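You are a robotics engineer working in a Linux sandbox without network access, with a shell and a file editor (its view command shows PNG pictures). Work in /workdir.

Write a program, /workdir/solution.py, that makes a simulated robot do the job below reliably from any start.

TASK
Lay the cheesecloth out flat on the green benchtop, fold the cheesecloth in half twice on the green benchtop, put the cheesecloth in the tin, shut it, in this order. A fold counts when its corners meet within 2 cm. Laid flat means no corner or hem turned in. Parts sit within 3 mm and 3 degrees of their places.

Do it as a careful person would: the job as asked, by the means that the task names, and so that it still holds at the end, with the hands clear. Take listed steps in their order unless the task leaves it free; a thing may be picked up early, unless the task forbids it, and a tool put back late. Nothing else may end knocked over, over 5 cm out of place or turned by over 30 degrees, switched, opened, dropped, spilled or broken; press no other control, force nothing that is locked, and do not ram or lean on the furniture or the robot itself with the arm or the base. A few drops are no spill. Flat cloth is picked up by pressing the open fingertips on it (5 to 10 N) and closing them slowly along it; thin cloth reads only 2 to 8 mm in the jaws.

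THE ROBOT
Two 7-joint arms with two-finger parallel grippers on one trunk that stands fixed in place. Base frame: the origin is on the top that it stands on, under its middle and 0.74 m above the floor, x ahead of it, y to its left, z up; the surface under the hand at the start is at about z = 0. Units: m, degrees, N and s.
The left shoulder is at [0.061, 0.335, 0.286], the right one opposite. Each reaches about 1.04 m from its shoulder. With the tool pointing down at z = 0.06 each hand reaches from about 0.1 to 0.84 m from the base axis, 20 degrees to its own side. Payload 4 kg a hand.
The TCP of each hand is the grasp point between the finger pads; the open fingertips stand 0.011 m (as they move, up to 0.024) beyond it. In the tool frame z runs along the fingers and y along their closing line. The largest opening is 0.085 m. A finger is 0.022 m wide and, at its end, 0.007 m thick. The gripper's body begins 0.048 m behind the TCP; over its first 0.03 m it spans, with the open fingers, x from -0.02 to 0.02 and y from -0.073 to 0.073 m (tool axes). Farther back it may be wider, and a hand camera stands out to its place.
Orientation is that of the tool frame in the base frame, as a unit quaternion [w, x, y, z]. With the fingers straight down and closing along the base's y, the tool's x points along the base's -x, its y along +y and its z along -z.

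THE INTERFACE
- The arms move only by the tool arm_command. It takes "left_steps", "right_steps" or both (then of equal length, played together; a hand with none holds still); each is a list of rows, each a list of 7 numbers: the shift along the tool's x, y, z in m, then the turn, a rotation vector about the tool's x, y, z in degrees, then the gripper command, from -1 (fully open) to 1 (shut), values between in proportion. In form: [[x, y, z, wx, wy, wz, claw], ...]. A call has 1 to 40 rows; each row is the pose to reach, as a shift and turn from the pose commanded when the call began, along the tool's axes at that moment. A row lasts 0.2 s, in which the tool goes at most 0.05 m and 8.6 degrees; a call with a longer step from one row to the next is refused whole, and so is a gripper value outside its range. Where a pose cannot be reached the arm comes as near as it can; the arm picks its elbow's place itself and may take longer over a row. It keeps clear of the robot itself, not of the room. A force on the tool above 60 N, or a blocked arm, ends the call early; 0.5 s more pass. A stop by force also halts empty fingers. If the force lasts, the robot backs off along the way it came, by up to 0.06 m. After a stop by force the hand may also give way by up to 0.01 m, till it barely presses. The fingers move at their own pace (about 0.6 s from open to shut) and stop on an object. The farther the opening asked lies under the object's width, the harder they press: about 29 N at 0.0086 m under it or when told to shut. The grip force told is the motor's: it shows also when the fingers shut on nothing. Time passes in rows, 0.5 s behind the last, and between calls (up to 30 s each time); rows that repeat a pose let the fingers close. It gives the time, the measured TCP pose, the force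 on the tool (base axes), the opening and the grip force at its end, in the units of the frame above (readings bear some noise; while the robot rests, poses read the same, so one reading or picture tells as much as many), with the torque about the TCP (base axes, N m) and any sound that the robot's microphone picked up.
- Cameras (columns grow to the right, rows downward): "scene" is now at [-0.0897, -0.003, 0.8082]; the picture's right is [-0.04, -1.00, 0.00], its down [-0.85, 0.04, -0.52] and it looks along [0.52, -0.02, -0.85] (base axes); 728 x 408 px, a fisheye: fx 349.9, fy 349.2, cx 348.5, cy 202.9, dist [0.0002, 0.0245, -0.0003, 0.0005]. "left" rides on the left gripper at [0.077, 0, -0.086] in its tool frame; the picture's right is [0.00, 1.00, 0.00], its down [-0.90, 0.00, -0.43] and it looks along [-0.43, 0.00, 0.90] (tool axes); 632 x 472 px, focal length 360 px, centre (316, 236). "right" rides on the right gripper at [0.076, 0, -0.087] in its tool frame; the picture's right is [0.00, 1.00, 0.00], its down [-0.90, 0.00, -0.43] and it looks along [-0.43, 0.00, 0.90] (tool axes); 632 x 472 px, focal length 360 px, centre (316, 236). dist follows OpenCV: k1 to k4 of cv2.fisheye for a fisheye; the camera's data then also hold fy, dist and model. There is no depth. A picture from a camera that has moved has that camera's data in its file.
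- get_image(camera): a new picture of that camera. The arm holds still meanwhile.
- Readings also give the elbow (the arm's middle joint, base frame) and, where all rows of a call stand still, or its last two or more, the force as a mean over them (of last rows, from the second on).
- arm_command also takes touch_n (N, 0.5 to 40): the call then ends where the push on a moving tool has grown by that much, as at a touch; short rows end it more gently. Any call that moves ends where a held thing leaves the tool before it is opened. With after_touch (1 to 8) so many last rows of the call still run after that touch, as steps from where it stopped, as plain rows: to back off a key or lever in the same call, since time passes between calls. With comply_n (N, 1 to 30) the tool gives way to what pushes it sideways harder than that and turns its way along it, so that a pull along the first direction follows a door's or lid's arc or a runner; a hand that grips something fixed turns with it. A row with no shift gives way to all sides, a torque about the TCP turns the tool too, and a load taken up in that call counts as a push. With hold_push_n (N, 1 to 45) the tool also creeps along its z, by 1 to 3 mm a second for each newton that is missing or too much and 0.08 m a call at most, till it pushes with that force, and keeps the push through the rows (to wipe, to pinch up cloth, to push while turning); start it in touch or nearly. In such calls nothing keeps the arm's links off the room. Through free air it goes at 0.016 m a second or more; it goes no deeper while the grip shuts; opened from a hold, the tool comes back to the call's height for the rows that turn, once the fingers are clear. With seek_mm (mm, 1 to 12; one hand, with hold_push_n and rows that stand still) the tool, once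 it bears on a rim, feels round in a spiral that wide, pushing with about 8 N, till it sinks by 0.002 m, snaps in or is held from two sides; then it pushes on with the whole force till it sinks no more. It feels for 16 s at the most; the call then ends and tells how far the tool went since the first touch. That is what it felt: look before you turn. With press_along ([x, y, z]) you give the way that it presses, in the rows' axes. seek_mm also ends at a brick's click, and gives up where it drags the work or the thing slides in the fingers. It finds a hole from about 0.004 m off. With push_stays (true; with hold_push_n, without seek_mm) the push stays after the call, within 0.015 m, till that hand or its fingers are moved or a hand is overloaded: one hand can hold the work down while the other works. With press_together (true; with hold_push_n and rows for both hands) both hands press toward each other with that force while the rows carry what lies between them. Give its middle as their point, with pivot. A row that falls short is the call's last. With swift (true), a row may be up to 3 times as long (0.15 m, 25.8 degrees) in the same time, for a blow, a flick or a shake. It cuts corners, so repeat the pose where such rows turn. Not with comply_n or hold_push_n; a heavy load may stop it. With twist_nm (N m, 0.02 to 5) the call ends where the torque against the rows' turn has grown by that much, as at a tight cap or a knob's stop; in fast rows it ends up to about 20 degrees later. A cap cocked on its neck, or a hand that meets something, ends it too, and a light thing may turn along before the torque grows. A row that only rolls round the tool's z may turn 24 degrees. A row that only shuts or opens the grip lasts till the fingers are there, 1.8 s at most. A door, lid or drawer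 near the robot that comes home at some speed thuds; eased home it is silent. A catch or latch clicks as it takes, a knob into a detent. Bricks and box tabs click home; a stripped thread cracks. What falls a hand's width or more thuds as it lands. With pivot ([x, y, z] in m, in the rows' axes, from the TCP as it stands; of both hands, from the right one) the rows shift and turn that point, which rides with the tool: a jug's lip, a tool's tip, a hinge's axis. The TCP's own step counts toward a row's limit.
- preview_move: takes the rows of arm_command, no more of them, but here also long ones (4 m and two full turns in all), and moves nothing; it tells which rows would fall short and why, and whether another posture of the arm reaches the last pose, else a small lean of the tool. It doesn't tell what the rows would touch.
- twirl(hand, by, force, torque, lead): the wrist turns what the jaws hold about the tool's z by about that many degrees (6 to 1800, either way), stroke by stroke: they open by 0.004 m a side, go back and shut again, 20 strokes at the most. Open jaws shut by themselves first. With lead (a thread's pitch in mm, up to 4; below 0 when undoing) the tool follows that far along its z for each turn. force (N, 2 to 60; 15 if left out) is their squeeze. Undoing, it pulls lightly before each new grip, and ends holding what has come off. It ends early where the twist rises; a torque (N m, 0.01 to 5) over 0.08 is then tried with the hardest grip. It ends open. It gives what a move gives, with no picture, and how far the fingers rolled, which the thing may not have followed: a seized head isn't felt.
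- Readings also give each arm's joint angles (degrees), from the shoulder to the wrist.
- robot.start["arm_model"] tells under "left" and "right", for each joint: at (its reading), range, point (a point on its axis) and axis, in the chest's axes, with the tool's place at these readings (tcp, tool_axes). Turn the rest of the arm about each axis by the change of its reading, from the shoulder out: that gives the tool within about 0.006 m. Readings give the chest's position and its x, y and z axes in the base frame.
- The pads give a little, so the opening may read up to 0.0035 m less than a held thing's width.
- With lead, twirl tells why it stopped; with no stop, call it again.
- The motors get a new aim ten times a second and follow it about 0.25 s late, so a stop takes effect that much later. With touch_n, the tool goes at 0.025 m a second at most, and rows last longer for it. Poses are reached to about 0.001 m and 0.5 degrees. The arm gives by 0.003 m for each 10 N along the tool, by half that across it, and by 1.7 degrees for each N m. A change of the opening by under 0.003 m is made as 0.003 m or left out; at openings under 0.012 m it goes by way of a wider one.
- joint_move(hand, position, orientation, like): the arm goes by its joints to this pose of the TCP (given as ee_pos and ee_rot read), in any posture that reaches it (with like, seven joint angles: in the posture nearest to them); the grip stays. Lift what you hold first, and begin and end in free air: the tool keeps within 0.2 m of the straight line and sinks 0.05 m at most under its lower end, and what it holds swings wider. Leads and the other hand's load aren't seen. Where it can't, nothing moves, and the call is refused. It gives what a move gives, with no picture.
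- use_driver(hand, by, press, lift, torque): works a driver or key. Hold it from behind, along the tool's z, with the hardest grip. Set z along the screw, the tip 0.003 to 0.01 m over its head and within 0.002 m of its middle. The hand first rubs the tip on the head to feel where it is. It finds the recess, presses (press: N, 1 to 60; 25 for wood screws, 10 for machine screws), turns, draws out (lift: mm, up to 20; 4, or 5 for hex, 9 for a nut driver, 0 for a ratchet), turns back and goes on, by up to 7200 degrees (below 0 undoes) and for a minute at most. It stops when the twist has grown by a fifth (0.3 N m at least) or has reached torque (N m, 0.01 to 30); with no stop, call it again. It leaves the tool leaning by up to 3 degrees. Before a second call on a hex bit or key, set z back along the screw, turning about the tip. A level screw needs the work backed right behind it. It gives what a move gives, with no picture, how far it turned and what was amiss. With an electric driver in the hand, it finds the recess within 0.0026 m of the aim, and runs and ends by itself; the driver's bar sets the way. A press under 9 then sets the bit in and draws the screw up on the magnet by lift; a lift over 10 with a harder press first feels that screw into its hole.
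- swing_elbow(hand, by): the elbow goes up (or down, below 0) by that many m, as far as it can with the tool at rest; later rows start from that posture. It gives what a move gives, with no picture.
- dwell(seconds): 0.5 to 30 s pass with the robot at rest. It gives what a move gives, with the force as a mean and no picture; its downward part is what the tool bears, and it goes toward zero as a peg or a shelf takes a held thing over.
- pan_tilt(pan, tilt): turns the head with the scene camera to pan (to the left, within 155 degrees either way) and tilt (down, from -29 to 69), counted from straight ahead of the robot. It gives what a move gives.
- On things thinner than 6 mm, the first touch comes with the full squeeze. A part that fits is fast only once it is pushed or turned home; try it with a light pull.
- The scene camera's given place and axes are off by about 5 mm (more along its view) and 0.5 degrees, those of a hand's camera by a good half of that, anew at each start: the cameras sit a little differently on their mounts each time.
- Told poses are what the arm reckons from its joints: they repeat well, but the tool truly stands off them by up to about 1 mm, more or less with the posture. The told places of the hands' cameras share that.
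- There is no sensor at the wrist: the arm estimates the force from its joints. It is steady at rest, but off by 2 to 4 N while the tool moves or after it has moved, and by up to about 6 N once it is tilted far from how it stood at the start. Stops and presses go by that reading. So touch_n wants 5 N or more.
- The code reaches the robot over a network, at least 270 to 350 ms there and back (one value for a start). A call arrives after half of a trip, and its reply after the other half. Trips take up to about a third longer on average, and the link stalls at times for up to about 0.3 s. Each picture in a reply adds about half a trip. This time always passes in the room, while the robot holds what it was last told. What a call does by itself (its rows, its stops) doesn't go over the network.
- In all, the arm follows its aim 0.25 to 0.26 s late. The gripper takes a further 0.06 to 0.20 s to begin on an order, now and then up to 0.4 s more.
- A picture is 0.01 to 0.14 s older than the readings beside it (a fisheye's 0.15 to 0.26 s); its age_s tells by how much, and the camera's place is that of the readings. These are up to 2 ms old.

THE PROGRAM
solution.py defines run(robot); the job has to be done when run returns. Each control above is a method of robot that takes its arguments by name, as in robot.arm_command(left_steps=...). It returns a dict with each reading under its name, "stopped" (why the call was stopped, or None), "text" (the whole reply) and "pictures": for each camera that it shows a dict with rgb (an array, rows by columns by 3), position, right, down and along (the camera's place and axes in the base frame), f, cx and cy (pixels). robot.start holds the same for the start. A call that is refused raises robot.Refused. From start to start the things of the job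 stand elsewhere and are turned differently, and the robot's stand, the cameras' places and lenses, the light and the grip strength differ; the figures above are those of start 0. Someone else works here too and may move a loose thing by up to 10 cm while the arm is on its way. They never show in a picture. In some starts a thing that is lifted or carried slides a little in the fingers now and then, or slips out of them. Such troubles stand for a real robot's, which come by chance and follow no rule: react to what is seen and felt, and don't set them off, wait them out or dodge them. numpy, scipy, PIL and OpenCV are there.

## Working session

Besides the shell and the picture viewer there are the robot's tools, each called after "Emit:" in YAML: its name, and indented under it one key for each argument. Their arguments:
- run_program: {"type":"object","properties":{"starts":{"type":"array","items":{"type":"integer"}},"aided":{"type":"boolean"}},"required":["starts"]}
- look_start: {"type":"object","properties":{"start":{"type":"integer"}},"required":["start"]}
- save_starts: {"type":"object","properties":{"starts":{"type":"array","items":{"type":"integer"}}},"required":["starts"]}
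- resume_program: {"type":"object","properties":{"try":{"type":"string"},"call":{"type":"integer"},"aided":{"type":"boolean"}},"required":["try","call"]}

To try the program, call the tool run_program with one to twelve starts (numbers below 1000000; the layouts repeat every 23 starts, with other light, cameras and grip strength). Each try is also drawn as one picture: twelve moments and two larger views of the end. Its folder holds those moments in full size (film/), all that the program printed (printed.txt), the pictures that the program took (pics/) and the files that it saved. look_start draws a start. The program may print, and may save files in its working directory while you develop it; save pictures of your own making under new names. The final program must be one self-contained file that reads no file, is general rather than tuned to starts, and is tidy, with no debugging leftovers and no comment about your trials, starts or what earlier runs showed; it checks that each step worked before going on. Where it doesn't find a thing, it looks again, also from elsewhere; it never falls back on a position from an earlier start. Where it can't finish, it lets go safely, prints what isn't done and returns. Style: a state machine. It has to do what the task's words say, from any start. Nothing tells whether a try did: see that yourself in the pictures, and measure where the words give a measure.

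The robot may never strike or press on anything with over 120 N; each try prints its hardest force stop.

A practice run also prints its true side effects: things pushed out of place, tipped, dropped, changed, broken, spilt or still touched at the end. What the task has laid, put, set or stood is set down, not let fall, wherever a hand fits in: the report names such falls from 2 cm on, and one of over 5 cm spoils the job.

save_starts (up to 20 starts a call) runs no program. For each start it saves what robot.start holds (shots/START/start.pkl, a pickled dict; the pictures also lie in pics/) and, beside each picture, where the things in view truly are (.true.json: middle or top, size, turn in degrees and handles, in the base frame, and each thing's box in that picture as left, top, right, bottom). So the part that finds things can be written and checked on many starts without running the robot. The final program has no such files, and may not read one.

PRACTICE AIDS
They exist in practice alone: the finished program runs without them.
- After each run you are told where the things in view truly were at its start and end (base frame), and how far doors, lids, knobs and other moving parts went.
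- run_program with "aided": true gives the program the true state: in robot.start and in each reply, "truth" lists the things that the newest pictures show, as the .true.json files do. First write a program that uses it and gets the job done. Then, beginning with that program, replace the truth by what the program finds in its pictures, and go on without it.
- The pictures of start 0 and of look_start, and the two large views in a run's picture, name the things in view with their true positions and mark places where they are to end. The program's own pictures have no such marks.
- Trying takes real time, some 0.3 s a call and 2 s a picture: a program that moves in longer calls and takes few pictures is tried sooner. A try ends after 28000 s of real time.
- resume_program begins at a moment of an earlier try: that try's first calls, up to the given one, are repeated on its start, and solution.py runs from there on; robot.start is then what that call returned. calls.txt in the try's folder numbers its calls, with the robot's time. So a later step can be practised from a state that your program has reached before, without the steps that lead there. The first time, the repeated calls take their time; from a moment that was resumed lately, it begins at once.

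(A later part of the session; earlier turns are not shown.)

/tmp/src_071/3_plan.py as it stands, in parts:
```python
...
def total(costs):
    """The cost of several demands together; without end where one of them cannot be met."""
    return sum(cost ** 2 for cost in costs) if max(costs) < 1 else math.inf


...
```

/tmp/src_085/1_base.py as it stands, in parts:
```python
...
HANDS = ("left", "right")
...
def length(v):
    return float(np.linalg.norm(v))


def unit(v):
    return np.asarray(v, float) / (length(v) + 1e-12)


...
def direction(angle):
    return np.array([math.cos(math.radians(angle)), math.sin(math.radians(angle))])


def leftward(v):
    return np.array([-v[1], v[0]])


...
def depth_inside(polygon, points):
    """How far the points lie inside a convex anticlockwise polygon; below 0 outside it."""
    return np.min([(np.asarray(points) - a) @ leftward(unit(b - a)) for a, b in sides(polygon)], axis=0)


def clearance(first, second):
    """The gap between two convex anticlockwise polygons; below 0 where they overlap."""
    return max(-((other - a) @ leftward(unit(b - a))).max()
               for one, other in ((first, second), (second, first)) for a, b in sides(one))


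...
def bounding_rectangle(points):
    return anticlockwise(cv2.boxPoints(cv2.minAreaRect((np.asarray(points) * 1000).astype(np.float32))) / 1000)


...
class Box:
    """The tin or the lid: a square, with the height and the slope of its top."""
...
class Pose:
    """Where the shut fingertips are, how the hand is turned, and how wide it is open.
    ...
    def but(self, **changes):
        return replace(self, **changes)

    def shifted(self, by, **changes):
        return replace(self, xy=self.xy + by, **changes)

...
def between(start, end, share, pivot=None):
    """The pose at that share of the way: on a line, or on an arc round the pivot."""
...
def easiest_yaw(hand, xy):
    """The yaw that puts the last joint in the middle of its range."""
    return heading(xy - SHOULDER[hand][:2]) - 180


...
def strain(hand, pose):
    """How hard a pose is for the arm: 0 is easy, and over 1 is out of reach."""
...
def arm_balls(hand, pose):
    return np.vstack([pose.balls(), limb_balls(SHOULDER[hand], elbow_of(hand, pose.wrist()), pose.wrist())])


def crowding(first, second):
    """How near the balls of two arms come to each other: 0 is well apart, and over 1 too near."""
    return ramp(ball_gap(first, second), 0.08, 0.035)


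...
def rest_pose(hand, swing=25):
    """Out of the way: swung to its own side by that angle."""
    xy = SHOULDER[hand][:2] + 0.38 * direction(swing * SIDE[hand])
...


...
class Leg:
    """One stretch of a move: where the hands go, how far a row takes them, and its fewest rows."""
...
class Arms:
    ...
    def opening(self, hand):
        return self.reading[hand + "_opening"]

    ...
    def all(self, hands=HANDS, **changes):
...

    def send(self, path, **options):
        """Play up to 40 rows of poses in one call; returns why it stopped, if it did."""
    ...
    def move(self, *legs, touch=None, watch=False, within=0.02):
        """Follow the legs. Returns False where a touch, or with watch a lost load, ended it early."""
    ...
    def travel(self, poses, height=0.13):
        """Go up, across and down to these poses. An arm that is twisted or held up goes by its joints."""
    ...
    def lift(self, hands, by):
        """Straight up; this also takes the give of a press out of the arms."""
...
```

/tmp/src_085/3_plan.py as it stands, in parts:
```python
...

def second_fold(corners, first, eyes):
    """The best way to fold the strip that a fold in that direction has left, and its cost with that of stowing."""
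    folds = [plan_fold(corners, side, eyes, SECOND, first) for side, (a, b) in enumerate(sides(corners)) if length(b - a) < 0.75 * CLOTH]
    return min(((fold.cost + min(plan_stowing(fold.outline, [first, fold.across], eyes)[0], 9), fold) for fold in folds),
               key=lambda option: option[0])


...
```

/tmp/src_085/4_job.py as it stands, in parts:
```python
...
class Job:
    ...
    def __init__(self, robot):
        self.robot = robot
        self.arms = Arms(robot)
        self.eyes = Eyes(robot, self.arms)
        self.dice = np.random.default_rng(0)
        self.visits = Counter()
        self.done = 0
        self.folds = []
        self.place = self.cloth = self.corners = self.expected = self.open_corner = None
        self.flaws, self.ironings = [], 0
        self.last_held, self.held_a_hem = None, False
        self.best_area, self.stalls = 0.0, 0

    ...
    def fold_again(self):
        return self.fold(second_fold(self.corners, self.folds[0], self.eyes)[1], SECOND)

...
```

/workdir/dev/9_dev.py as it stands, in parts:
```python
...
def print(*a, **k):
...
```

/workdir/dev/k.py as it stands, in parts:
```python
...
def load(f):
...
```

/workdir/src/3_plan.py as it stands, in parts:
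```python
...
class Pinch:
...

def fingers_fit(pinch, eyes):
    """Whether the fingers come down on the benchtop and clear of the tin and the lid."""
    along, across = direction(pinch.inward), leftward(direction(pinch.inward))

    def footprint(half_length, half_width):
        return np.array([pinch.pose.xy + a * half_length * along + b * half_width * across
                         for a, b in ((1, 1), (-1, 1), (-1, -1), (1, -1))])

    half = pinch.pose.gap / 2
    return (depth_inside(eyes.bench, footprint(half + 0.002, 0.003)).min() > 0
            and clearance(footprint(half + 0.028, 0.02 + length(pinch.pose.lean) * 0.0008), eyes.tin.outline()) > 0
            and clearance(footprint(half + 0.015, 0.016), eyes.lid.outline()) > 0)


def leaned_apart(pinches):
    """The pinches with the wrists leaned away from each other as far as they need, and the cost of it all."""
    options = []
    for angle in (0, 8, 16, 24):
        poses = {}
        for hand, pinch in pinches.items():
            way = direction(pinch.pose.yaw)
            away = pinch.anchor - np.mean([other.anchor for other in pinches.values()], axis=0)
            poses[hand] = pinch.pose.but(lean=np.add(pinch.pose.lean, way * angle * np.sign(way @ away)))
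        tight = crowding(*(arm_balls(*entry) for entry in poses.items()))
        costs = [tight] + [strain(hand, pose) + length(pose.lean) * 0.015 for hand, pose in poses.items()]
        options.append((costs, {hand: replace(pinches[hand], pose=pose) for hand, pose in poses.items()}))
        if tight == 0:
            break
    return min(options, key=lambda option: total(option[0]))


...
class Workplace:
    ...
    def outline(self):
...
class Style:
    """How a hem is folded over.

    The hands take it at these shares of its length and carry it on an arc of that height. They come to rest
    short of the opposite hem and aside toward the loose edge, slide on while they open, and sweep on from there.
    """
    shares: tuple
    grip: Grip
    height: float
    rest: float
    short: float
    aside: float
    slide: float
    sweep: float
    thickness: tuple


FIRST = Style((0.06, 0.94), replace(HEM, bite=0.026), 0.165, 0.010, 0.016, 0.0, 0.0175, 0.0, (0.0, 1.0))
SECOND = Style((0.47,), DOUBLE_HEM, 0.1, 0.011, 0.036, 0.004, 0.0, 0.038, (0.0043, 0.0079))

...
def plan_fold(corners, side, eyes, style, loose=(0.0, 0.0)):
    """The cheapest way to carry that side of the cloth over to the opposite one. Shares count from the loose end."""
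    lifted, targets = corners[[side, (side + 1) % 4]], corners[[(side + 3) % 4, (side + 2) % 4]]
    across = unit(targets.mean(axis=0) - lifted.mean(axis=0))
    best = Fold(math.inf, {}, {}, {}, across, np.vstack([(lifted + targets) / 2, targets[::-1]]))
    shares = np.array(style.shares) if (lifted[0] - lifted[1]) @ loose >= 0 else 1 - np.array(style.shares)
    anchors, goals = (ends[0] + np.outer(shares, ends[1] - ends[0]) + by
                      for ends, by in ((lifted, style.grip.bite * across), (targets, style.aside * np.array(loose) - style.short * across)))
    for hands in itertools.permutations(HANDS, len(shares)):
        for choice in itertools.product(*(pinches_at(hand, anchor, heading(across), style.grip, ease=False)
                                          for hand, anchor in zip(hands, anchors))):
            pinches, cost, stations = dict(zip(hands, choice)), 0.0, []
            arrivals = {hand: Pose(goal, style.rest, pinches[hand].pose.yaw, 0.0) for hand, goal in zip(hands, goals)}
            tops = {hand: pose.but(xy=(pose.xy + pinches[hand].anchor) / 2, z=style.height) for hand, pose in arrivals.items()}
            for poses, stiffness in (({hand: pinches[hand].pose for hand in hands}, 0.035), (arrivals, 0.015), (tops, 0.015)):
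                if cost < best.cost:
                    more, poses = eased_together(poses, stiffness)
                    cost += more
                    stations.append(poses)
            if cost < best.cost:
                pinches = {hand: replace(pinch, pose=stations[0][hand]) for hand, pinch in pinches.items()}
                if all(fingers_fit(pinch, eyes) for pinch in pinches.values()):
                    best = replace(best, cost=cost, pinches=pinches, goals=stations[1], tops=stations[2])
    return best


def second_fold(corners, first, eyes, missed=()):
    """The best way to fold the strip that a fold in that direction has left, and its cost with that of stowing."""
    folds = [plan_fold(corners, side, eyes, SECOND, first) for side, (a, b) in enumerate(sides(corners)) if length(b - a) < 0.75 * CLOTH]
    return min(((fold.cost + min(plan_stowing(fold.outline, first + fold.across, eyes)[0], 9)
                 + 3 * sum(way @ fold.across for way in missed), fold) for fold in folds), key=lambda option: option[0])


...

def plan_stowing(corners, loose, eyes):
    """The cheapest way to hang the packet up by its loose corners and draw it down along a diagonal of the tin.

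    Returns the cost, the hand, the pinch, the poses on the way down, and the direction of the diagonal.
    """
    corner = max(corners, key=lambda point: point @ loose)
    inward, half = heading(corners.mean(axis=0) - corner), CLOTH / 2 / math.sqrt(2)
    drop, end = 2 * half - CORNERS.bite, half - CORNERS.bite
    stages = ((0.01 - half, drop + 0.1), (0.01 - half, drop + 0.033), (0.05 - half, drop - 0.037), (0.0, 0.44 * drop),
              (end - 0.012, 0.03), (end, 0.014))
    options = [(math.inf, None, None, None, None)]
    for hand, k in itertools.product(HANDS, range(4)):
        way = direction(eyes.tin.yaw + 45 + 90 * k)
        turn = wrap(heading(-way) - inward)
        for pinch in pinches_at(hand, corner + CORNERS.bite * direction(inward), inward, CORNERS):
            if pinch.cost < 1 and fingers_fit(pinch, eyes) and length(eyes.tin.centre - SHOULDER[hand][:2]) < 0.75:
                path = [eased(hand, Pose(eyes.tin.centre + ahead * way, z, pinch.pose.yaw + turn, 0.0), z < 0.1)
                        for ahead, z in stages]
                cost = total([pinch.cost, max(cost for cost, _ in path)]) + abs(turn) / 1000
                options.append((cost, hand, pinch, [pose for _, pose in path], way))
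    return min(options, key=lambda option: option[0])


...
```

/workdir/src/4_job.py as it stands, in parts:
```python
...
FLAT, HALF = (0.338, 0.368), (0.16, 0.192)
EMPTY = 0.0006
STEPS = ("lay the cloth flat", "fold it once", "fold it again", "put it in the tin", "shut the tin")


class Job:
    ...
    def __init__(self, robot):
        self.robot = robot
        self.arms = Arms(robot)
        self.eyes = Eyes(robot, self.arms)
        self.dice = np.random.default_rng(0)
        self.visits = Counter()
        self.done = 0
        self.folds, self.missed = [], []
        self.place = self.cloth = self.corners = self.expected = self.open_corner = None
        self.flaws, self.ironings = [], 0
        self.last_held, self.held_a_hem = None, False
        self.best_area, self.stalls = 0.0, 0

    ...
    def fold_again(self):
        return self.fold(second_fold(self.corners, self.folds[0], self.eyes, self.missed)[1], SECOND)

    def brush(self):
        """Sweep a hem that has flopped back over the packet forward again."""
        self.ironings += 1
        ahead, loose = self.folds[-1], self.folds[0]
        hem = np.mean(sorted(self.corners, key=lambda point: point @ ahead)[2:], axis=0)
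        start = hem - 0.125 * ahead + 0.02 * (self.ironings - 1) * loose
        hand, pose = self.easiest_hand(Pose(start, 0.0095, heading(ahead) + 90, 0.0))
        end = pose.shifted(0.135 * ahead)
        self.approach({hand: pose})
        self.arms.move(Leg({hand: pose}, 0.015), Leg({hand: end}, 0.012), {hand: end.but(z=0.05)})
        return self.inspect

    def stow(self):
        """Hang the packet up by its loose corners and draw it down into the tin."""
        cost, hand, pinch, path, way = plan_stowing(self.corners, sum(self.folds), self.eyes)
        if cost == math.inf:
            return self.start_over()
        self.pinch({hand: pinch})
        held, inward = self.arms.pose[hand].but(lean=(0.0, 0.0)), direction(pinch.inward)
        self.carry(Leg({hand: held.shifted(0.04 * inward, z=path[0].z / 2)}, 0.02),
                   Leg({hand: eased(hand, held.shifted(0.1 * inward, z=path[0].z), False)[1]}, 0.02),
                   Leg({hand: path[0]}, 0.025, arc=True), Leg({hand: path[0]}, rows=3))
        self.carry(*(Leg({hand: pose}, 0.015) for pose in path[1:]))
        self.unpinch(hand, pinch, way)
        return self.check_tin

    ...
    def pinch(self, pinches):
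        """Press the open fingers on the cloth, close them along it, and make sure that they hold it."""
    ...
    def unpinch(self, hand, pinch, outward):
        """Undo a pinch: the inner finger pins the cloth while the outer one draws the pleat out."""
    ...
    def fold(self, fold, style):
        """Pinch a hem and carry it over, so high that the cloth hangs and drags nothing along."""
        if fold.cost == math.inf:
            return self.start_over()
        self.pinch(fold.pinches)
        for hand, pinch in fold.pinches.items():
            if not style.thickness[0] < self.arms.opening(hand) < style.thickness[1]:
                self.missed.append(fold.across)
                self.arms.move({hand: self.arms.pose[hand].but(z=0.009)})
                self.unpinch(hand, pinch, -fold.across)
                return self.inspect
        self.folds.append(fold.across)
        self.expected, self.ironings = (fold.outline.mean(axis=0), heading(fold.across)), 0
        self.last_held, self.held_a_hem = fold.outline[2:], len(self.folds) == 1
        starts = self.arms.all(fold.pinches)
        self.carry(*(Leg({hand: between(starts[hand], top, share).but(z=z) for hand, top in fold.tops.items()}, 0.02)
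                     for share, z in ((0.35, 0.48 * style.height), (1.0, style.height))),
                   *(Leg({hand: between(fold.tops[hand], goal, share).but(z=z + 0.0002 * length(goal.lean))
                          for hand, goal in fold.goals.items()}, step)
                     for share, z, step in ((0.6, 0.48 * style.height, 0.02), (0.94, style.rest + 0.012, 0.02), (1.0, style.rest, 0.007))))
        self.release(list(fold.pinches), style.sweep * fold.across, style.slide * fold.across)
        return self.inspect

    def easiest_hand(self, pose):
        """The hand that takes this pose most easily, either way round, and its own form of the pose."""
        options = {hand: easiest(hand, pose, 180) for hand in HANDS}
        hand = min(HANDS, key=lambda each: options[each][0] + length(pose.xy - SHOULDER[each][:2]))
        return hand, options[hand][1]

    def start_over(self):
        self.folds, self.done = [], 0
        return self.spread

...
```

```bash
cd /workdir; cat dev/pick.py | head -30; for s in 24 29 34 43 44 36; do echo == $s; grep -A22 -m1 "STATE fold_again" runs/088_start$s/log.txt | cut -c1-200 | grep -vE "get_image"; done | head -90
```

```text
import sys, cv2, numpy as np, glob, re
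# pick.py RUN state cell ncols offsets(comma) [crop] : pictures after that state
run, kind, W, N = sys.argv[1], sys.argv[2], int(sys.argv[3]), int(sys.argv[4]); offs=[int(x) for x in sys.argv[5].split(',')]; crop=int(sys.argv[6]) if len(sys.argv)>6 else 0
cells=[]
for d in sorted(glob.glob('/workdir/runs/%s_*'%run), key=lambda s:int(s.split('start')[-1])):
    n=0
    for l in open(d+'/log.txt'):
        if l.startswith('  TRUE'): n+=1
        if l.startswith('STATE '+kind):
            fs=sorted(glob.glob(d+'/v*.png'))
            for o in offs:
                im=np.zeros((W,W,3),np.uint8)
                if 0<=n-1+o<len(fs):
                    im=cv2.imread(fs[n-1+o]); k=(len(im)-crop)//2 if crop else 0
                    im=cv2.resize(im[k:len(im)-k,k:len(im)-k] if k>0 else im,(W,W),interpolation=cv2.INTER_AREA)
                    cv2.putText(im,d.split('start')[-1]+':'+fs[n-1+o].split('/')[-1][1:3],(3,14),0,0.45,(0,255,255),1)
                cells.append(im)
cells+=[np.zeros((W,W,3),np.uint8)]*(-len(cells)%N)
cv2.imwrite('/tmp/m.png',np.vstack([np.hstack(cells[k:k+N]) for k in range(0,len(cells),N)]))
== 24
STATE fold_again t=142.8 real=340
  PINCH [('left', [0.312, 0.054], -90, -180, [-0.0, 2.0], 0.0, False)]
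    #55 t=146.4 rows=8   ('l', [0.312, 0.084, 0.154], [-1.0, -0.0, -1.0], 0.0571, [43, 17, 0]) ('r', [0.405, -0.49, 0.245], [-1.0, 3.0, 0.0], 0.0851, [-51, 17, -34])
    #56 t=147.8 rows=2   ('l', [0.312, 0.083, 0.089], [1.0, 1.0, -1.0], 0.0571, [42, 25, 0]) ('r', [0.404, -0.49, 0.244], [-0.0, 2.0, 1.0], 0.0851, [-52, 17, -34])
    #57 t=151.4 rows=2 {'touch_n': 14}  ('l', [0.312, 0.083, 0.025], [1.0, 1.0, 0.0], 0.0571, [42, 35, -1])
    #58 t=153.4 rows=5 {'hold_push_n': 22}  ('l', [0.312, 0.083, 0.02], [-2.0, 4.0, 22.0], 0.0591, [43, 36, -1])
    #59 t=156.5 rows=9 {'hold_push_n': 22}  ('l', [0.313, 0.06, 0.025], [-0.0, 13.0, 21.0], 0.0087, [37, 36, -7])
    #60 t=158.1 rows=3   ('l', [0.312, 0.054, 0.038], [-1.0, 0.0, 0.0], 0.0081, [48, 34, 1])
  OPENING 8.1
    #61 t=159.1 rows=1   ('l', [0.312, 0.053, 0.033], [-0.0, 0.0, 1.0], 0.0081, [47, 35, 1])
  UNPINCH {"own_corners": [[0.245, -0.247, 0.001], [0.261, 0.094, 0.001], [0.247, 0.103, 0.001], [0.232, -0.233, 0.001]], "lies_open": 0.47, "top_z": 0.027}
    #62 t=161.5 rows=4 {'hold_push_n': 8}  ('l', [0.312, 0.053, 0.026], [-2.0, 2.0, 12.0], 0.0031, [48, 36, 1])
    #63 t=164.2 rows=9 {'hold_push_n': 8}  ('l', [0.312, 0.076, 0.022], [-1.0, -3.0, 7.0], 0.0493, [45, 36, 0])
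    #64 t=165.4 rows=2   ('l', [0.312, 0.078, 0.09], [-1.0, 1.0, 1.0], 0.0484, [46, 26, 2])
  UNPINCHED {"own_corners": [[0.245, -0.247, 0.001], [0.25, 0.101, 0.001], [0.231, 0.103, 0.001], [0.232, -0.233, 0.001]], "lies_open": 0.48, "top_z": 0.017}
STATE inspect t=165.4 real=420
    #65 t=168.0 rows=9   ('l', [0.275, -0.076, 0.4], [-1.0, 0.0, -1.0], 0.0851, [68, 17, -2]) ('r', [0.404, -0.491, 0.244], [-1.0, 2.0, 0.0], 0.0851, [-51, 17, -34])
  SHAPE area 0.0622 whole True sides [0.1792, 0.3638, 0.179, 0.3231] blunt [0.012, 0.002, 0.007, 0.002] wavy 0.0264 creases 0 corners [[0.229, -0.247], [0.408, -0.245], [0.404, 0.119], [0.23, 0.076]]
  TRUE {"own_corners": [[0.245, -0.247, 0.001], [0.25, 0.101, 0.001], [0.231, 0.103, 0.001], [0.232, -0.233, 0.001]], "lies_open": 0.48, "top_z": 0.017}
STATE spread t=168.0 real=426
  PINCH [('left', [0.278, 0.082], 1, -269, [-0.0, 0.0], 0.0, True), ('right', [0.279, -0.222], 3, -87, [-0.0, 10.0], 0.15, True)]
    #67 t=173.2 rows=16   ('l', [0.277, 0.081, 0.152], [-1.0, 1.0, 1.0], 0.0367, [37, 17, -14]) ('r', [0.278, -0.218, 0.154], [0.0, -2.0, 0.0], 0.0375, [-12, 20, -60])
== 29
STATE fold_again t=208.2 real=544
  PINCH [('left', [0.32, -0.227], 92, -358, [0.0, -2.0], 0.0, False)]
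    #78 t=215.2 rows=25   ('l', [0.322, -0.256, 0.153], [1.0, 1.0, 0.0], 0.0571, [54, 60, -37]) ('r', [0.405, -0.49, 0.244], [0.0, 1.0, 1.0], 0.0852, [-16, 14, 12])
    #79 t=216.4 rows=2   ('l', [0.322, -0.256, 0.089], [2.0, 0.0, 0.0], 0.0571, [54, 63, -36]) ('r', [0.404, -0.491, 0.244], [0.0, 0.0, 1.0], 0.0852, [-16, 13, 12])
    #80 t=219.8 rows=2 {'touch_n': 14}  ('l', [0.322, -0.256, 0.024], [3.0, -2.0, 2.0], 0.0571, [54, 67, -34])
    #81 t=221.7 rows=5 {'hold_push_n': 22}  ('l', [0.322, -0.258, 0.02], [-1.0, 4.0, 21.0], 0.06, [54, 68, -34])
    #82 t=224.9 rows=9 {'hold_push_n': 22}  ('l', [0.321, -0.238, 0.026], [1.0, -7.0, 21.0], 0.006, [55, 68, -33])
    #83 t=226.8 rows=3   ('l', [0.32, -0.227, 0.027], [2.0, -0.0, 0.0], 0.0031, [50, 63, -35])
  OPENING 3.1
    #84 t=227.9 rows=1   ('l', [0.32, -0.228, 0.033], [2.0, 0.0, -1.0], 0.0031, [50, 63, -35])
  UNPINCH {"own_corners": [[0.23, 0.057, 0.001], [0.244, 0.055, 0.017], [0.27, -0.268, 0.012], [0.268, -0.263, 0.007]], "lies_open": 0.46, "top_z": 0.032}
    #85 t=229.5 rows=4 {'hold_push_n': 8}  ('l', [0.32, -0.228, 0.026], [0.0, 0.0, 8.0], 0.0031, [50, 63, -34])
    #86 t=232.2 rows=9 {'hold_push_n': 8}  ('l', [0.322, -0.251, 0.023], [1.0, 3.0, 9.0], 0.0487, [53, 66, -34])
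    #87 t=233.4 rows=2   ('l', [0.321, -0.25, 0.087], [1.0, -0.0, -1.0], 0.048, [53, 62, -36])
  UNPINCHED {"own_corners": [[0.23, 0.057, 0.001], [0.244, 0.055, 0.017], [0.247, -0.278, 0.003], [0.257, -0.27, 0.001]], "lies_open": 0.48, "top_z": 0.017}
STATE inspect t=233.4 real=626
    #88 t=239.5 rows=26   ('l', [0.269, -0.097, 0.401], [1.0, -1.0, -1.0], 0.0852, [71, 19, -1]) ('r', [0.404, -0.491, 0.244], [0.0, 0.0, 1.0], 0.0852, [-16, 14, 12])
  SHAPE area 0.0618 whole True sides [0.324, 0.1825, 0.3635, 0.1771] blunt [0.01, 0.005, 0.01, 0.002] wavy 0.0227 creases 56 corners [[0.226, 0.07], [0.235, -0.254], [0.414, -0.286], [0.403, 0.077]]
  TRUE {"own_corners": [[0.23, 0.057, 0.001], [0.244, 0.055, 0.017], [0.247, -0.278, 0.003], [0.257, -0.27, 0.001]], "lies_open": 0.48, "top_z": 0.017}
STATE spread t=239.5 real=635
  PINCH [('left', [0.267, 0.028], -51, -321, [0.0, 0.0], 0.0, True), ('right', [0.287, -0.251], 8, -262, [-3.0, 20.0], 0.3, True)]
    #90 t=245.5 rows=21   ('l', [0.268, 0.029, 0.154], [2.0, 1.0, 0.0], 0.0367, [35, 22, -27]) ('r', [0.284, -0.243, 0.152], [0.0, 0.0, 2.0], 0.0377, [44, 13, 2])
== 34
STATE fold_again t=183.5 real=508
  PINCH [('left', [0.304, 0.161], -93, -183, [0.0, 2.0], 0.0, False)]
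    #70 t=187.8 rows=8   ('l', [0.304, 0.197, 0.154], [-1.0, 0.0, -2.0], 0.0692, [40, 9, 16]) ('r', [0.404, -0.492, 0.245], [-1.0, -0.0, 0.0], 0.0851, [-31, 14, -7])
    #71 t=189.2 rows=2   ('l', [0.306, 0.195, 0.089], [0.0, 2.0, -1.0], 0.0692, [36, 20, 12]) ('r', [0.404, -0.491, 0.244], [-1.0, 0.0, 1.0], 0.0851, [-32, 14, -7])
    #72 t=193.3 rows=2 {'touch_n': 14}  ('l', [0.306, 0.196, 0.025], [0.0, -1.0, 0.0], 0.0692, [28, 32, 2])
    #73 t=195.6 rows=5 {'hold_push_n': 22}  ('l', [0.306, 0.196, 0.016], [-0.0, 3.0, 20.0], 0.0726, [27, 34, 1])
    #74 t=198.3 rows=9 {'hold_push_n': 22}  ('l', [0.305, 0.165, 0.025], [0.0, 5.0, 18.0], 0.0042, [19, 33, -9])
    #75 t=199.7 rows=3   ('l', [0.304, 0.16, 0.038], [-1.0, 0.0, -2.0], 0.0034, [42, 30, 10])
  OPENING 3.4
    #76 t=200.8 rows=1   ('l', [0.304, 0.16, 0.033], [0.0, 0.0, -1.0], 0.0034, [42, 31, 10])
  UNPINCH {"own_corners": [[0.218, -0.122, 0.001], [0.255, 0.203, 0.005], [0.251, 0.212, 0.014], [0.211, -0.119, 0.002]], "lies_open": 0.45, "top_z": 0.041}
    #77 t=202.4 rows=4 {'hold_push_n': 8}  ('l', [0.304, 0.16, 0.026], [-0.0, 2.0, 8.0], 0.0034, [40, 32, 8])
    #78 t=205.1 rows=9 {'hold_push_n': 8}  ('l', [0.307, 0.188, 0.02], [-1.0, -2.0, 7.0], 0.0612, [32, 33, 5])
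    #79 t=206.3 rows=2   ('l', [0.305, 0.19, 0.087], [1.0, 1.0, -1.0], 0.0604, [42, 20, 16])
  UNPINCHED {"own_corners": [[0.218, -0.122, 0.001], [0.259, 0.22, 0.001], [0.244, 0.227, 0.001], [0.211, -0.119, 0.002]], "lies_open": 0.47, "top_z": 0.031}
STATE inspect t=206.3 real=573
    #80 t=209.0 rows=9   ('l', [0.249, 0.044, 0.399], [1.0, -1.0, -2.0], 0.0851, [68, 0, 1]) ('r', [0.404, -0.491, 0.244], [-1.0, 0.0, -0.0], 0.0851, [-31, 14, -7])
  SHAPE area 0.0596 whole True sides [0.1798, 0.3511, 0.1769, 0.3247] blunt [0.007, 0.001, 0.013, 0.005] wavy 0.0248 creases 232 corners [[0.207, -0.123], [0.387, -0.13], [0.4, 0.22], [0.225, 0.201]]
  TRUE {"own_corners": [[0.218, -0.122, 0.001], [0.259, 0.22, 0.001], [0.244, 0.227, 0.001], [0.211, -0.119, 0.002]], "lies_open": 0.47, "top_z": 0.031}
STATE spread t=209.0 real=578
  PINCH [('left', [0.276, 0.19], -23, -293, [-4.0, -9.0], 0.15, True), ('right', [0.258, -0.101], -5, -95, [-0.0, 0.0], 0.0, True)]
    #82 t=214.2 rows=17   ('l', [0.274, 0.186, 0.153], [1.0, -1.0, -1.0], 0.0369, [54, 10, 11]) ('r', [0.258, -0.102, 0.154], [-0.0, 1.0, 1.0], 0.0369, [16, 17, -40])
== 43
STATE fold_again t=292.6 real=810
  PINCH [('left', [0.301, 0.071], -87, -357, [-0.0, 2.0], 0.0, False)]
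    #112 t=299.6 rows=25   ('l', [0.3, 0.1, 0.153], [1.0, 0.0, 2.0], 0.0571, [8, 20, -43]) ('r', [0.404, -0.491, 0.244], [0.0, 1.0, 0.0], 0.0853, [-13, 14, 15])
    #113 joint_move {'hand': 'left', 'position': [0.299, 0.1, 0.154], 'orientation': [0.001, -0.029, 0.999, -0.019], 'like': [42.427, 15.016, 0.0, 122.045, 0.0, 41.387, 134.242]}
    #114 t=303.6 rows=2   ('l', [0.299, 0.1, 0.09], [-1.0, 1.0, 1.0], 0.0571, [40, 24, -3]) ('r', [0.404, -0.49, 0.243], [0.0, 0.0, 0.0], 0.0853, [-13, 13, 15])
    #115 t=307.0 rows=2 {'touch_n': 14}  ('l', [0.3, 0.1, 0.024], [-0.0, -1.0, -0.0], 0.0571, [40, 34, -3])
    #116 t=308.9 rows=5 {'hold_push_n': 22}  ('l', [0.299, 0.1, 0.018], [-0.0, 4.0, 23.0], 0.06, [41, 35, -2])
    #117 t=312.0 rows=9 {'hold_push_n': 22}  ('l', [0.301, 0.075, 0.024], [-3.0, 6.0, 18.0], 0.0099, [34, 35, -10])
    #118 t=314.0 rows=3   ('l', [0.301, 0.07, 0.038], [-0.0, 2.0, 2.0], 0.0041, [46, 33, -1])
  OPENING 4.1
    #119 t=315.0 rows=1   ('l', [0.301, 0.07, 0.033], [-1.0, 1.0, 3.0], 0.0041, [46, 34, -1])
  UNPINCH {"own_corners": [[0.248, 0.109, 0.008], [0.264, 0.105, 0.038], [0.236, -0.232, 0.004], [0.243, -0.234, 0.004]], "lies_open": 0.46, "top_z": 0.042}
    #120 t=316.7 rows=4 {'hold_push_n': 8}  ('l', [0.301, 0.07, 0.032], [0.0, 0.0, 8.0], 0.0041, [46, 34, -1])
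    #121 t=319.3 rows=9 {'hold_push_n': 8}  ('l', [0.3, 0.094, 0.022], [0.0, -1.0, 7.0], 0.0487, [43, 35, -2])
    #122 t=320.5 rows=2   ('l', [0.3, 0.094, 0.09], [-0.0, 0.0, 2.0], 0.0484, [42, 24, -4])
  UNPINCHED {"own_corners": [[0.233, 0.118, 0.001], [0.235, 0.12, 0.001], [0.236, -0.232, 0.004], [0.243, -0.234, 0.004]], "lies_open": 0.48, "top_z": 0.019}
STATE inspect t=320.5 real=870
    #123 t=326.6 rows=26   ('l', [0.264, -0.065, 0.398], [-1.0, -0.0, 2.0], 0.0853, [83, 15, 17]) ('r', [0.404, -0.491, 0.244], [-0.0, -0.0, 0.0], 0.0853, [-13, 14, 15])
  SHAPE area 0.0621 whole True sides [0.3217, 0.1793, 0.3656, 0.1799] blunt [0.001, 0.001, 0.004, 0.012] wavy 0.0290 creases 66 corners [[0.219, 0.085], [0.236, -0.237], [0.415, -0.226], [0.391, 0.138
  TRUE {"own_corners": [[0.233, 0.118, 0.001], [0.235, 0.12, 0.001], [0.236, -0.232, 0.004], [0.243, -0.234, 0.004]], "lies_open": 0.48, "top_z": 0.019}
```

```bash
cd /workdir; python3 dev/pick.py 088 fold_again 260 6 0,1 460
```

```text
(no output)
```

View /tmp/m.png

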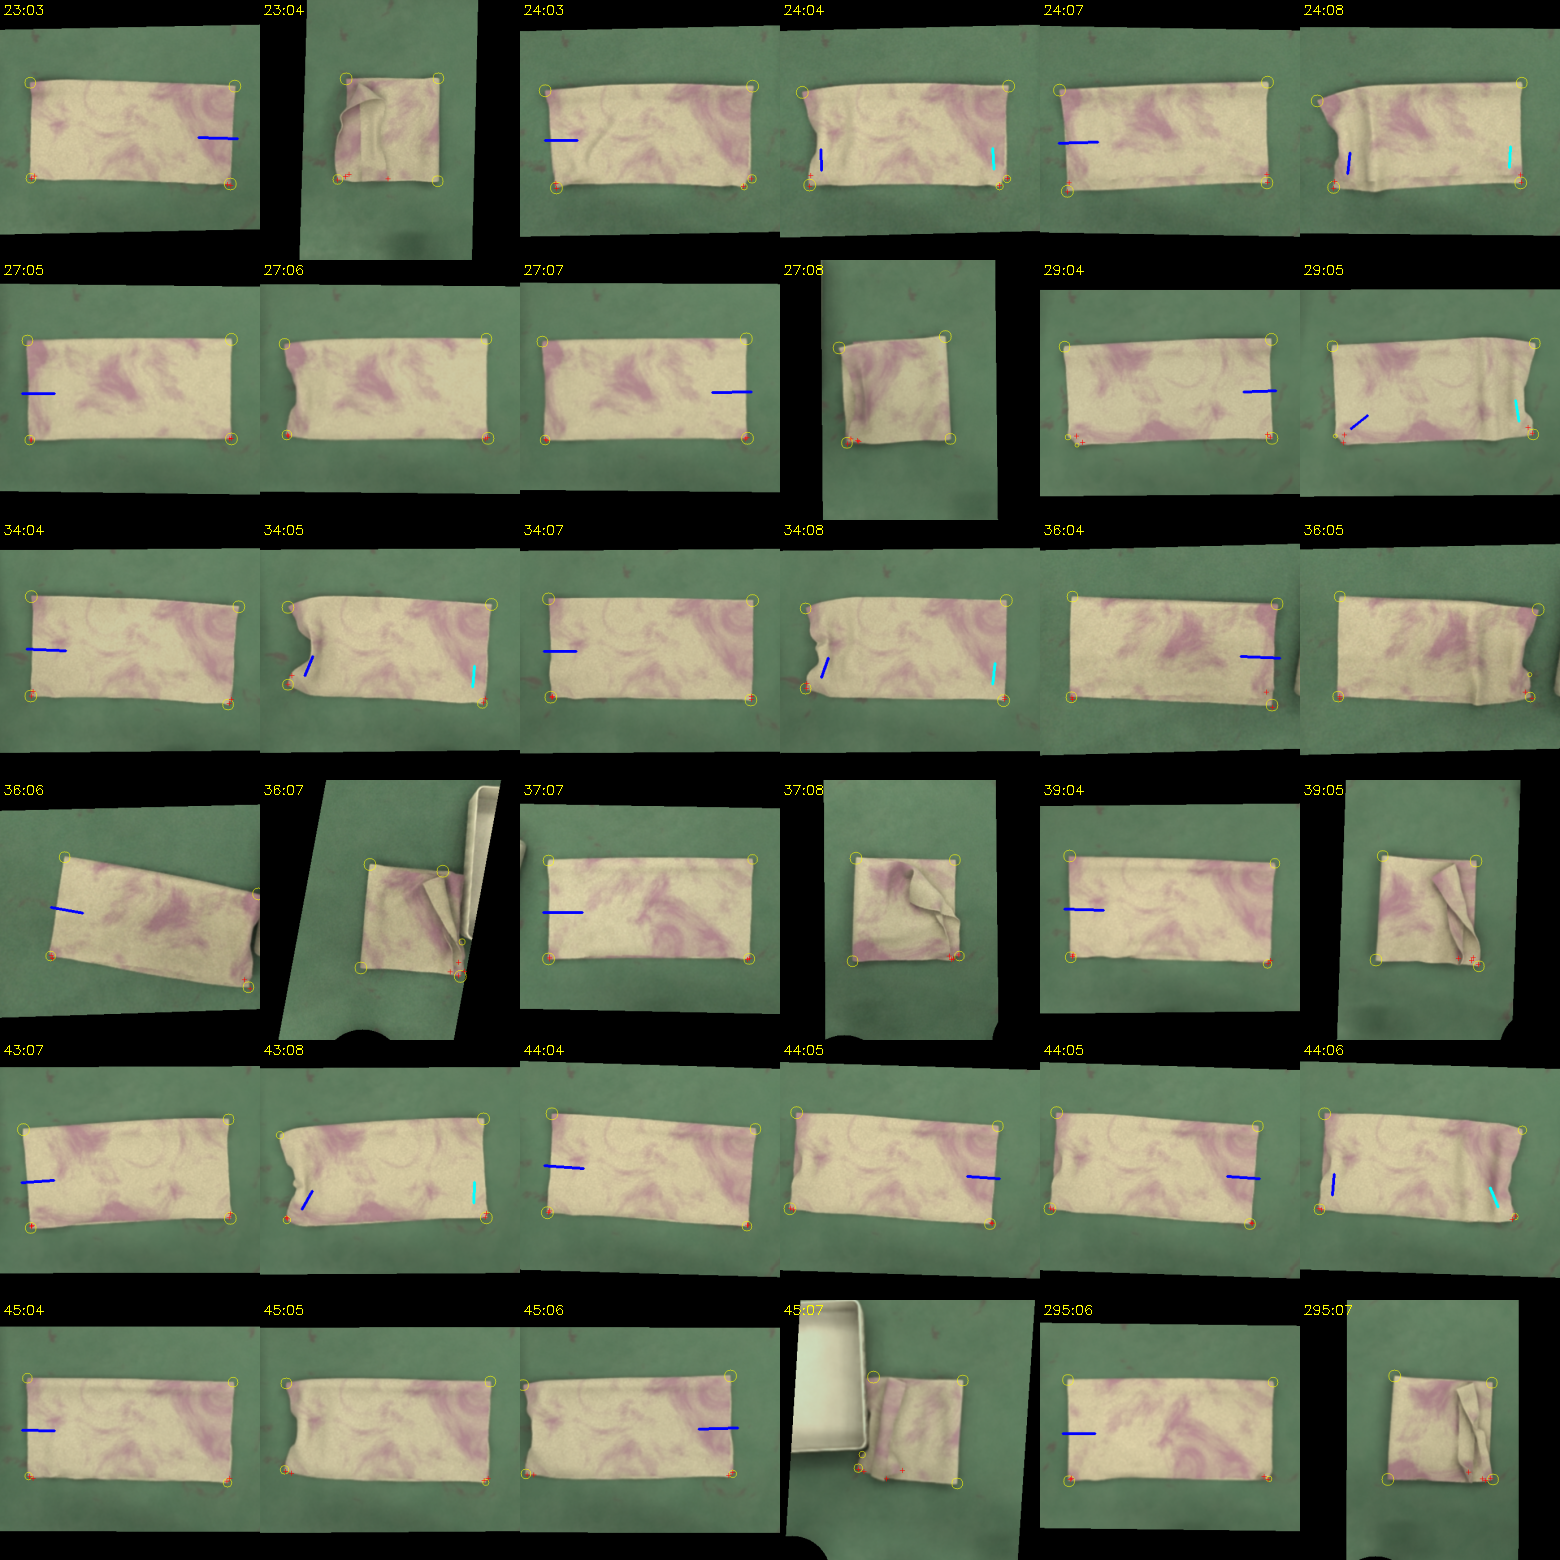

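```bash
cd /workdir; python3 - <<'E'
p='/workdir/src/4_job.py'; s=open(p).read()
s=s.replace('''        for hand, pinch in fold.pinches.items():
            if not style.thickness[0] < self.arms.opening(hand) < style.thickness[1]:
                self.missed.append(fold.across)
                self.arms.move({hand: self.arms.pose[hand].but(z=0.009)})
                self.unpinch(hand, pinch, -fold.across)
                return self.inspect
''','')
s=s.replace(", self.eyes, self.missed)[1], SECOND)",", self.eyes)[1], SECOND)").replace("        self.missed = []\n","").replace("self.folds, self.missed = [], []","self.folds = []")
a=s.index("    def brush(self):"); b=s.index("    def stow(self):")
s=s[:a]+'''    def brush(self):
        """One hand pins the closed corner of the packet, and the other wipes the top layer taut from there."""
        self.ironings += 1
        arms, plan = self.arms, plan_wiping(self.corners, *self.folds, self.eyes)
        if plan is None:
            return self.inspect
        pinning, pin, wiping, wipes = plan
        arms.travel({pinning: pin.but(z=0.04), wiping: rest_pose(wiping)})
        arms.move(Leg({pinning: pin}, 0.015))
        arms.send([arms.all([pinning])] * 5, hold_push_n=PIN_PUSH, push_stays=True)
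        for start, end in wipes:
            arms.travel({wiping: start.but(z=0.04)}, 0.06)
            arms.move(Leg({wiping: start}, 0.015))
            arms.send([arms.all([wiping])] * 3, hold_push_n=WIPE_PUSH)
            start = arms.pose[wiping]
            arms.send([{wiping: between(start, end.but(z=start.z), share)} for share in np.linspace(0, 1, 17)[1:]], hold_push_n=WIPE_PUSH)
            arms.lift([wiping], 0.06)
        arms.lift([pinning], 0.06)
        return self.inspect

'''+s[b:]
a=s.index("    def easiest_hand(self"); b=s.index("    def start_over(self):")
s=s[:a]+s[b:]
s=s.replace("EMPTY = 0.0006\n","EMPTY = 0.0006\nPIN_PUSH, WIPE_PUSH = 18, 4\n")
open(p,'w').write(s)
p='/workdir/src/3_plan.py'; s=open(p).read()
s=s.replace("    thickness: tuple\n","").replace(", (0.0, 1.0))",")").replace("0.036, 0.004, 0.0, 0.038, (0.0043, 0.0079))","0.034, 0.004, 0.0, 0.038)")
s=s.replace("def second_fold(corners, first, eyes, missed=()):","def second_fold(corners, first, eyes):")
s=s.replace('''9)
                 + 3 * sum(way @ fold.across for way in missed), fold) for fold in folds), key=lambda option: option[0])''','''9), fold) for fold in folds),
               key=lambda option: option[0])''')
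s=s.replace('''                if all(fingers_fit(pinch, eyes) for pinch in pinches.values()):
                    best = replace''','''                swept = [pose.shifted((style.slide + style.sweep) * across, gap=0.035) for pose in stations[1].values()]
                if all(fingers_fit(pinch, eyes) for pinch in pinches.values()) and all(clear_of_boxes(pose, eyes) for pose in swept):
                    best = replace''')
a=s.index("def fingers_fit("); b=s.index("def leaned_apart(")
s=s[:a]+'''def footprint(pose, beyond, half_width):
    """The rectangle round the fingertips that reaches so far beyond the gap."""
    across = direction(pose.yaw)
    return np.array([pose.xy + a * half_width * across + b * (pose.gap / 2 + beyond) * leftward(across)
                     for a, b in ((1, 1), (-1, 1), (-1, -1), (1, -1))])


def clear_of_boxes(pose, eyes):
    """Whether fingers on the benchtop, and their links above, keep clear of the tin and the lid."""
    return (clearance(footprint(pose, 0.028, 0.02 + length(pose.lean) * 0.0008), eyes.tin.outline()) > 0
            and clearance(footprint(pose, 0.015, 0.016), eyes.lid.outline()) > 0)


def fingers_fit(pinch, eyes):
    return depth_inside(eyes.bench, footprint(pinch.pose, 0.002, 0.003)).min() > 0 and clear_of_boxes(pinch.pose, eyes)


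'''+s[b:]
s=s.replace('''def plan_stowing(''','''def stances(hand, xy, z, eyes, stiffness):
    """The ways to put the shut fingertips on a point, easiest first: their cost, the pose and the arm's balls."""
    leans = [np.zeros(2)] + [angle * direction(way) for angle in (10, 20, 30) for way in range(0, 360, 45)]
    poses = [Pose(xy, z + 0.00018 * length(lean), easiest_yaw(hand, xy) + turn, 0.0, lean) for turn in range(-120, 121, 60) for lean in leans]
    rated = [(strain(hand, pose) + length(pose.lean) * stiffness, pose) for pose in poses if clear_of_boxes(pose, eyes)]
    return [(cost, pose, arm_balls(hand, pose)) for cost, pose in sorted(rated, key=lambda option: option[0]) if cost < 1]


def plan_wiping(corners, loose, ahead, eyes):
    """The hand that pins a packet's closed corner and its pose, and the other hand with the ends of its wipes."""
    closed, far, tip = (max(corners, key=lambda point: point @ way) for way in (-ahead - loose, ahead - loose, ahead + loose))
    spot = closed + 0.022 * (ahead + loose)
    ends = [far + 0.035 * loose + 0.004 * ahead, tip - 0.004 * (ahead + loose)]
    best = math.inf, None
    for pinning, wiping in itertools.permutations(HANDS):
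        stops = [stances(wiping, xy, 0.011, eyes, 0.025) for end in ends for xy in (spot + 0.075 * unit(end - spot), end)]
        for cost, pin, balls in stances(pinning, spot, 0.012, eyes, 0.012)[:60:2]:
            costs, poses = [cost], []
            for options in stops:
                near = [option for option in options if len(poses) % 2 == 0 or abs(option[1].yaw - poses[-1].yaw) < 30]
                cost, pose = min(((total([cost, crowding(balls, others)]), pose) for cost, pose, others in near[:60]),
                                 key=lambda option: option[0], default=(math.inf, None))
                costs.append(cost)
                if sum(costs) >= best[0]:
                    break
                poses.append(pose)
            else:
                best = sum(costs), (pinning, pin, wiping, list(zip(poses[::2], poses[1::2])))
    return best[1]


def plan_stowing(''')
open(p,'w').write(s)
E
cat > dev/w.py <<'E'
import pickle,glob,sys,time,types
for f in ('1_base','2_see','3_plan'): exec(open('/workdir/src/%s.py'%f).read())
for f in sorted(glob.glob('/workdir/runs/08[678]_start*/c*.pkl')):
    d=pickle.load(open(f,'rb'))
    if len(d['folds'])!=2: continue
    if f[:-7] in globals().setdefault('seen',set()): continue
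    seen.add(f[:-7]); eyes=types.SimpleNamespace(bench=d['bench'],tin=Box(**d['tin']),lid=Box(**d['lid'])); c=bounding_rectangle(d['outline']); t=time.time()
    p=plan_wiping(c,*d['folds'],eyes); r=lambda q:'(%.2f %.2f y%d l%d)'%(*q.xy,q.yaw,length(q.lean))
    print(f[14:-8],'%.1fs'%(time.time()-t),p and (p[0],r(p[1]),*[r(q) for w in p[3] for q in w]))
E
python3 dev/w.py | cut -c1-190; grep -nE "STATE (fold_again|inspect)|CLOSE|RELEASED" -A1 runs/087_start20/log.txt | grep -B3 -A3 " f2 " | cut -c1-150; grep -n -B6 "CLOSE 89" runs/087_start20/log.txt | cut -c1-140
```

```text
086_start0 0.7s None
086_start1 0.6s None
086_start11 0.6s None
086_start2 1.0s None
086_start3 1.2s None
086_start4 1.2s None
086_start5 1.1s ('right', '(0.34 -0.10 y-260 l20)', '(0.34 -0.03 y-351 l20)', '(0.34 0.13 y-336 l0)', '(0.30 -0.04 y-297 l20)', '(0.18 0.13 y-299 l10)')
086_start6 1.1s None
086_start7 0.8s None
086_start8 1.2s None
086_start9 1.3s None
087_start1 1.3s None
087_start12 1.2s None
087_start13 0.9s ('right', '(0.38 0.10 y-246 l20)', '(0.37 0.18 y-86 l10)', '(0.36 0.27 y-71 l0)', '(0.32 0.15 y-93 l10)', '(0.22 0.26 y-84 l20)')
087_start14 1.1s None
087_start15 1.4s None
087_start16 1.0s None
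087_start17 1.1s None
087_start18 1.0s None
087_start19 1.0s None
087_start20 1.3s None
087_start21 1.3s None
087_start22 1.3s None
088_start23 1.3s None
088_start27 1.2s None
088_start295 1.4s None
088_start36 0.7s None
088_start37 0.9s None
088_start39 1.4s None
088_start45 1.0s None
124:  RELEASED {"own_corners": [[0.23, -0.235, 0.001], [0.277, -0.163, 0.007], [0.224, -0.239, 0.005], [0.234, -0.235, 0.003]], "lies_open": 0.26, "to
125-    #85 t=228.3 rows=16   ('l', [0.323, -0.099, 0.32], [1.0, -0.0, -4.0], 0.0851, [50, 20, -6]) ('r', [0.405, -0.49, 0.243], [-2.0, -0.0, -2.0], 0
--
132:  CLOSE 89 f2 {"own_corners": [[0.23, -0.235, 0.001], [0.277, -0.163, 0.007], [0.224, -0.239, 0.005], [0.234, -0.235, 0.003]], "lies_open": 0.26, 
133-  NOTE f2stroke diag
--
144:  CLOSE 99 f2s0 {"own_corners": [[0.23, -0.237, 0.001], [0.274, -0.159, 0.008], [0.223, -0.24, 0.006], [0.234, -0.236, 0.003]], "lies_open": 0.26,
126-    #86 get_image {'camera': 'left'}
127-  SHAPE area 0.0331 whole True sides [0.1826, 0.1838, 0.1841, 0.1846] blunt [0.004, 0.012, 0.001, 0.003] wavy 0.0102 creases 938 corners
128-  TRUE {"own_corners": [[0.23, -0.235, 0.001], [0.277, -0.163, 0.007], [0.224, -0.239, 0.005], [0.234, -0.235, 0.003]], "lies_open": 0.2
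129-    #87 t=231.2 rows=6   ('l', [0.23, -0.182, 0.154], [1.0, 1.0, -1.0], 0.0851, [66, 32, -5]) ('r', [0.405, -0.49, 0.244], [-2.0, -0.0, 
130-    #88 t=232.4 rows=2   ('l', [0.232, -0.181, 0.108], [1.0, -0.0, -1.0], 0.0851, [65, 36, -5]) ('r', [0.405, -0.49, 0.244], [-2.0, -0.0
131-    #89 get_image {'camera': 'left'}
132:  CLOSE 89 f2 {"own_corners": [[0.23, -0.235, 0.001], [0.277, -0.163, 0.007], [0.224, -0.239, 0.005], [0.234, -0.235, 0.003]], "lies_ope
```

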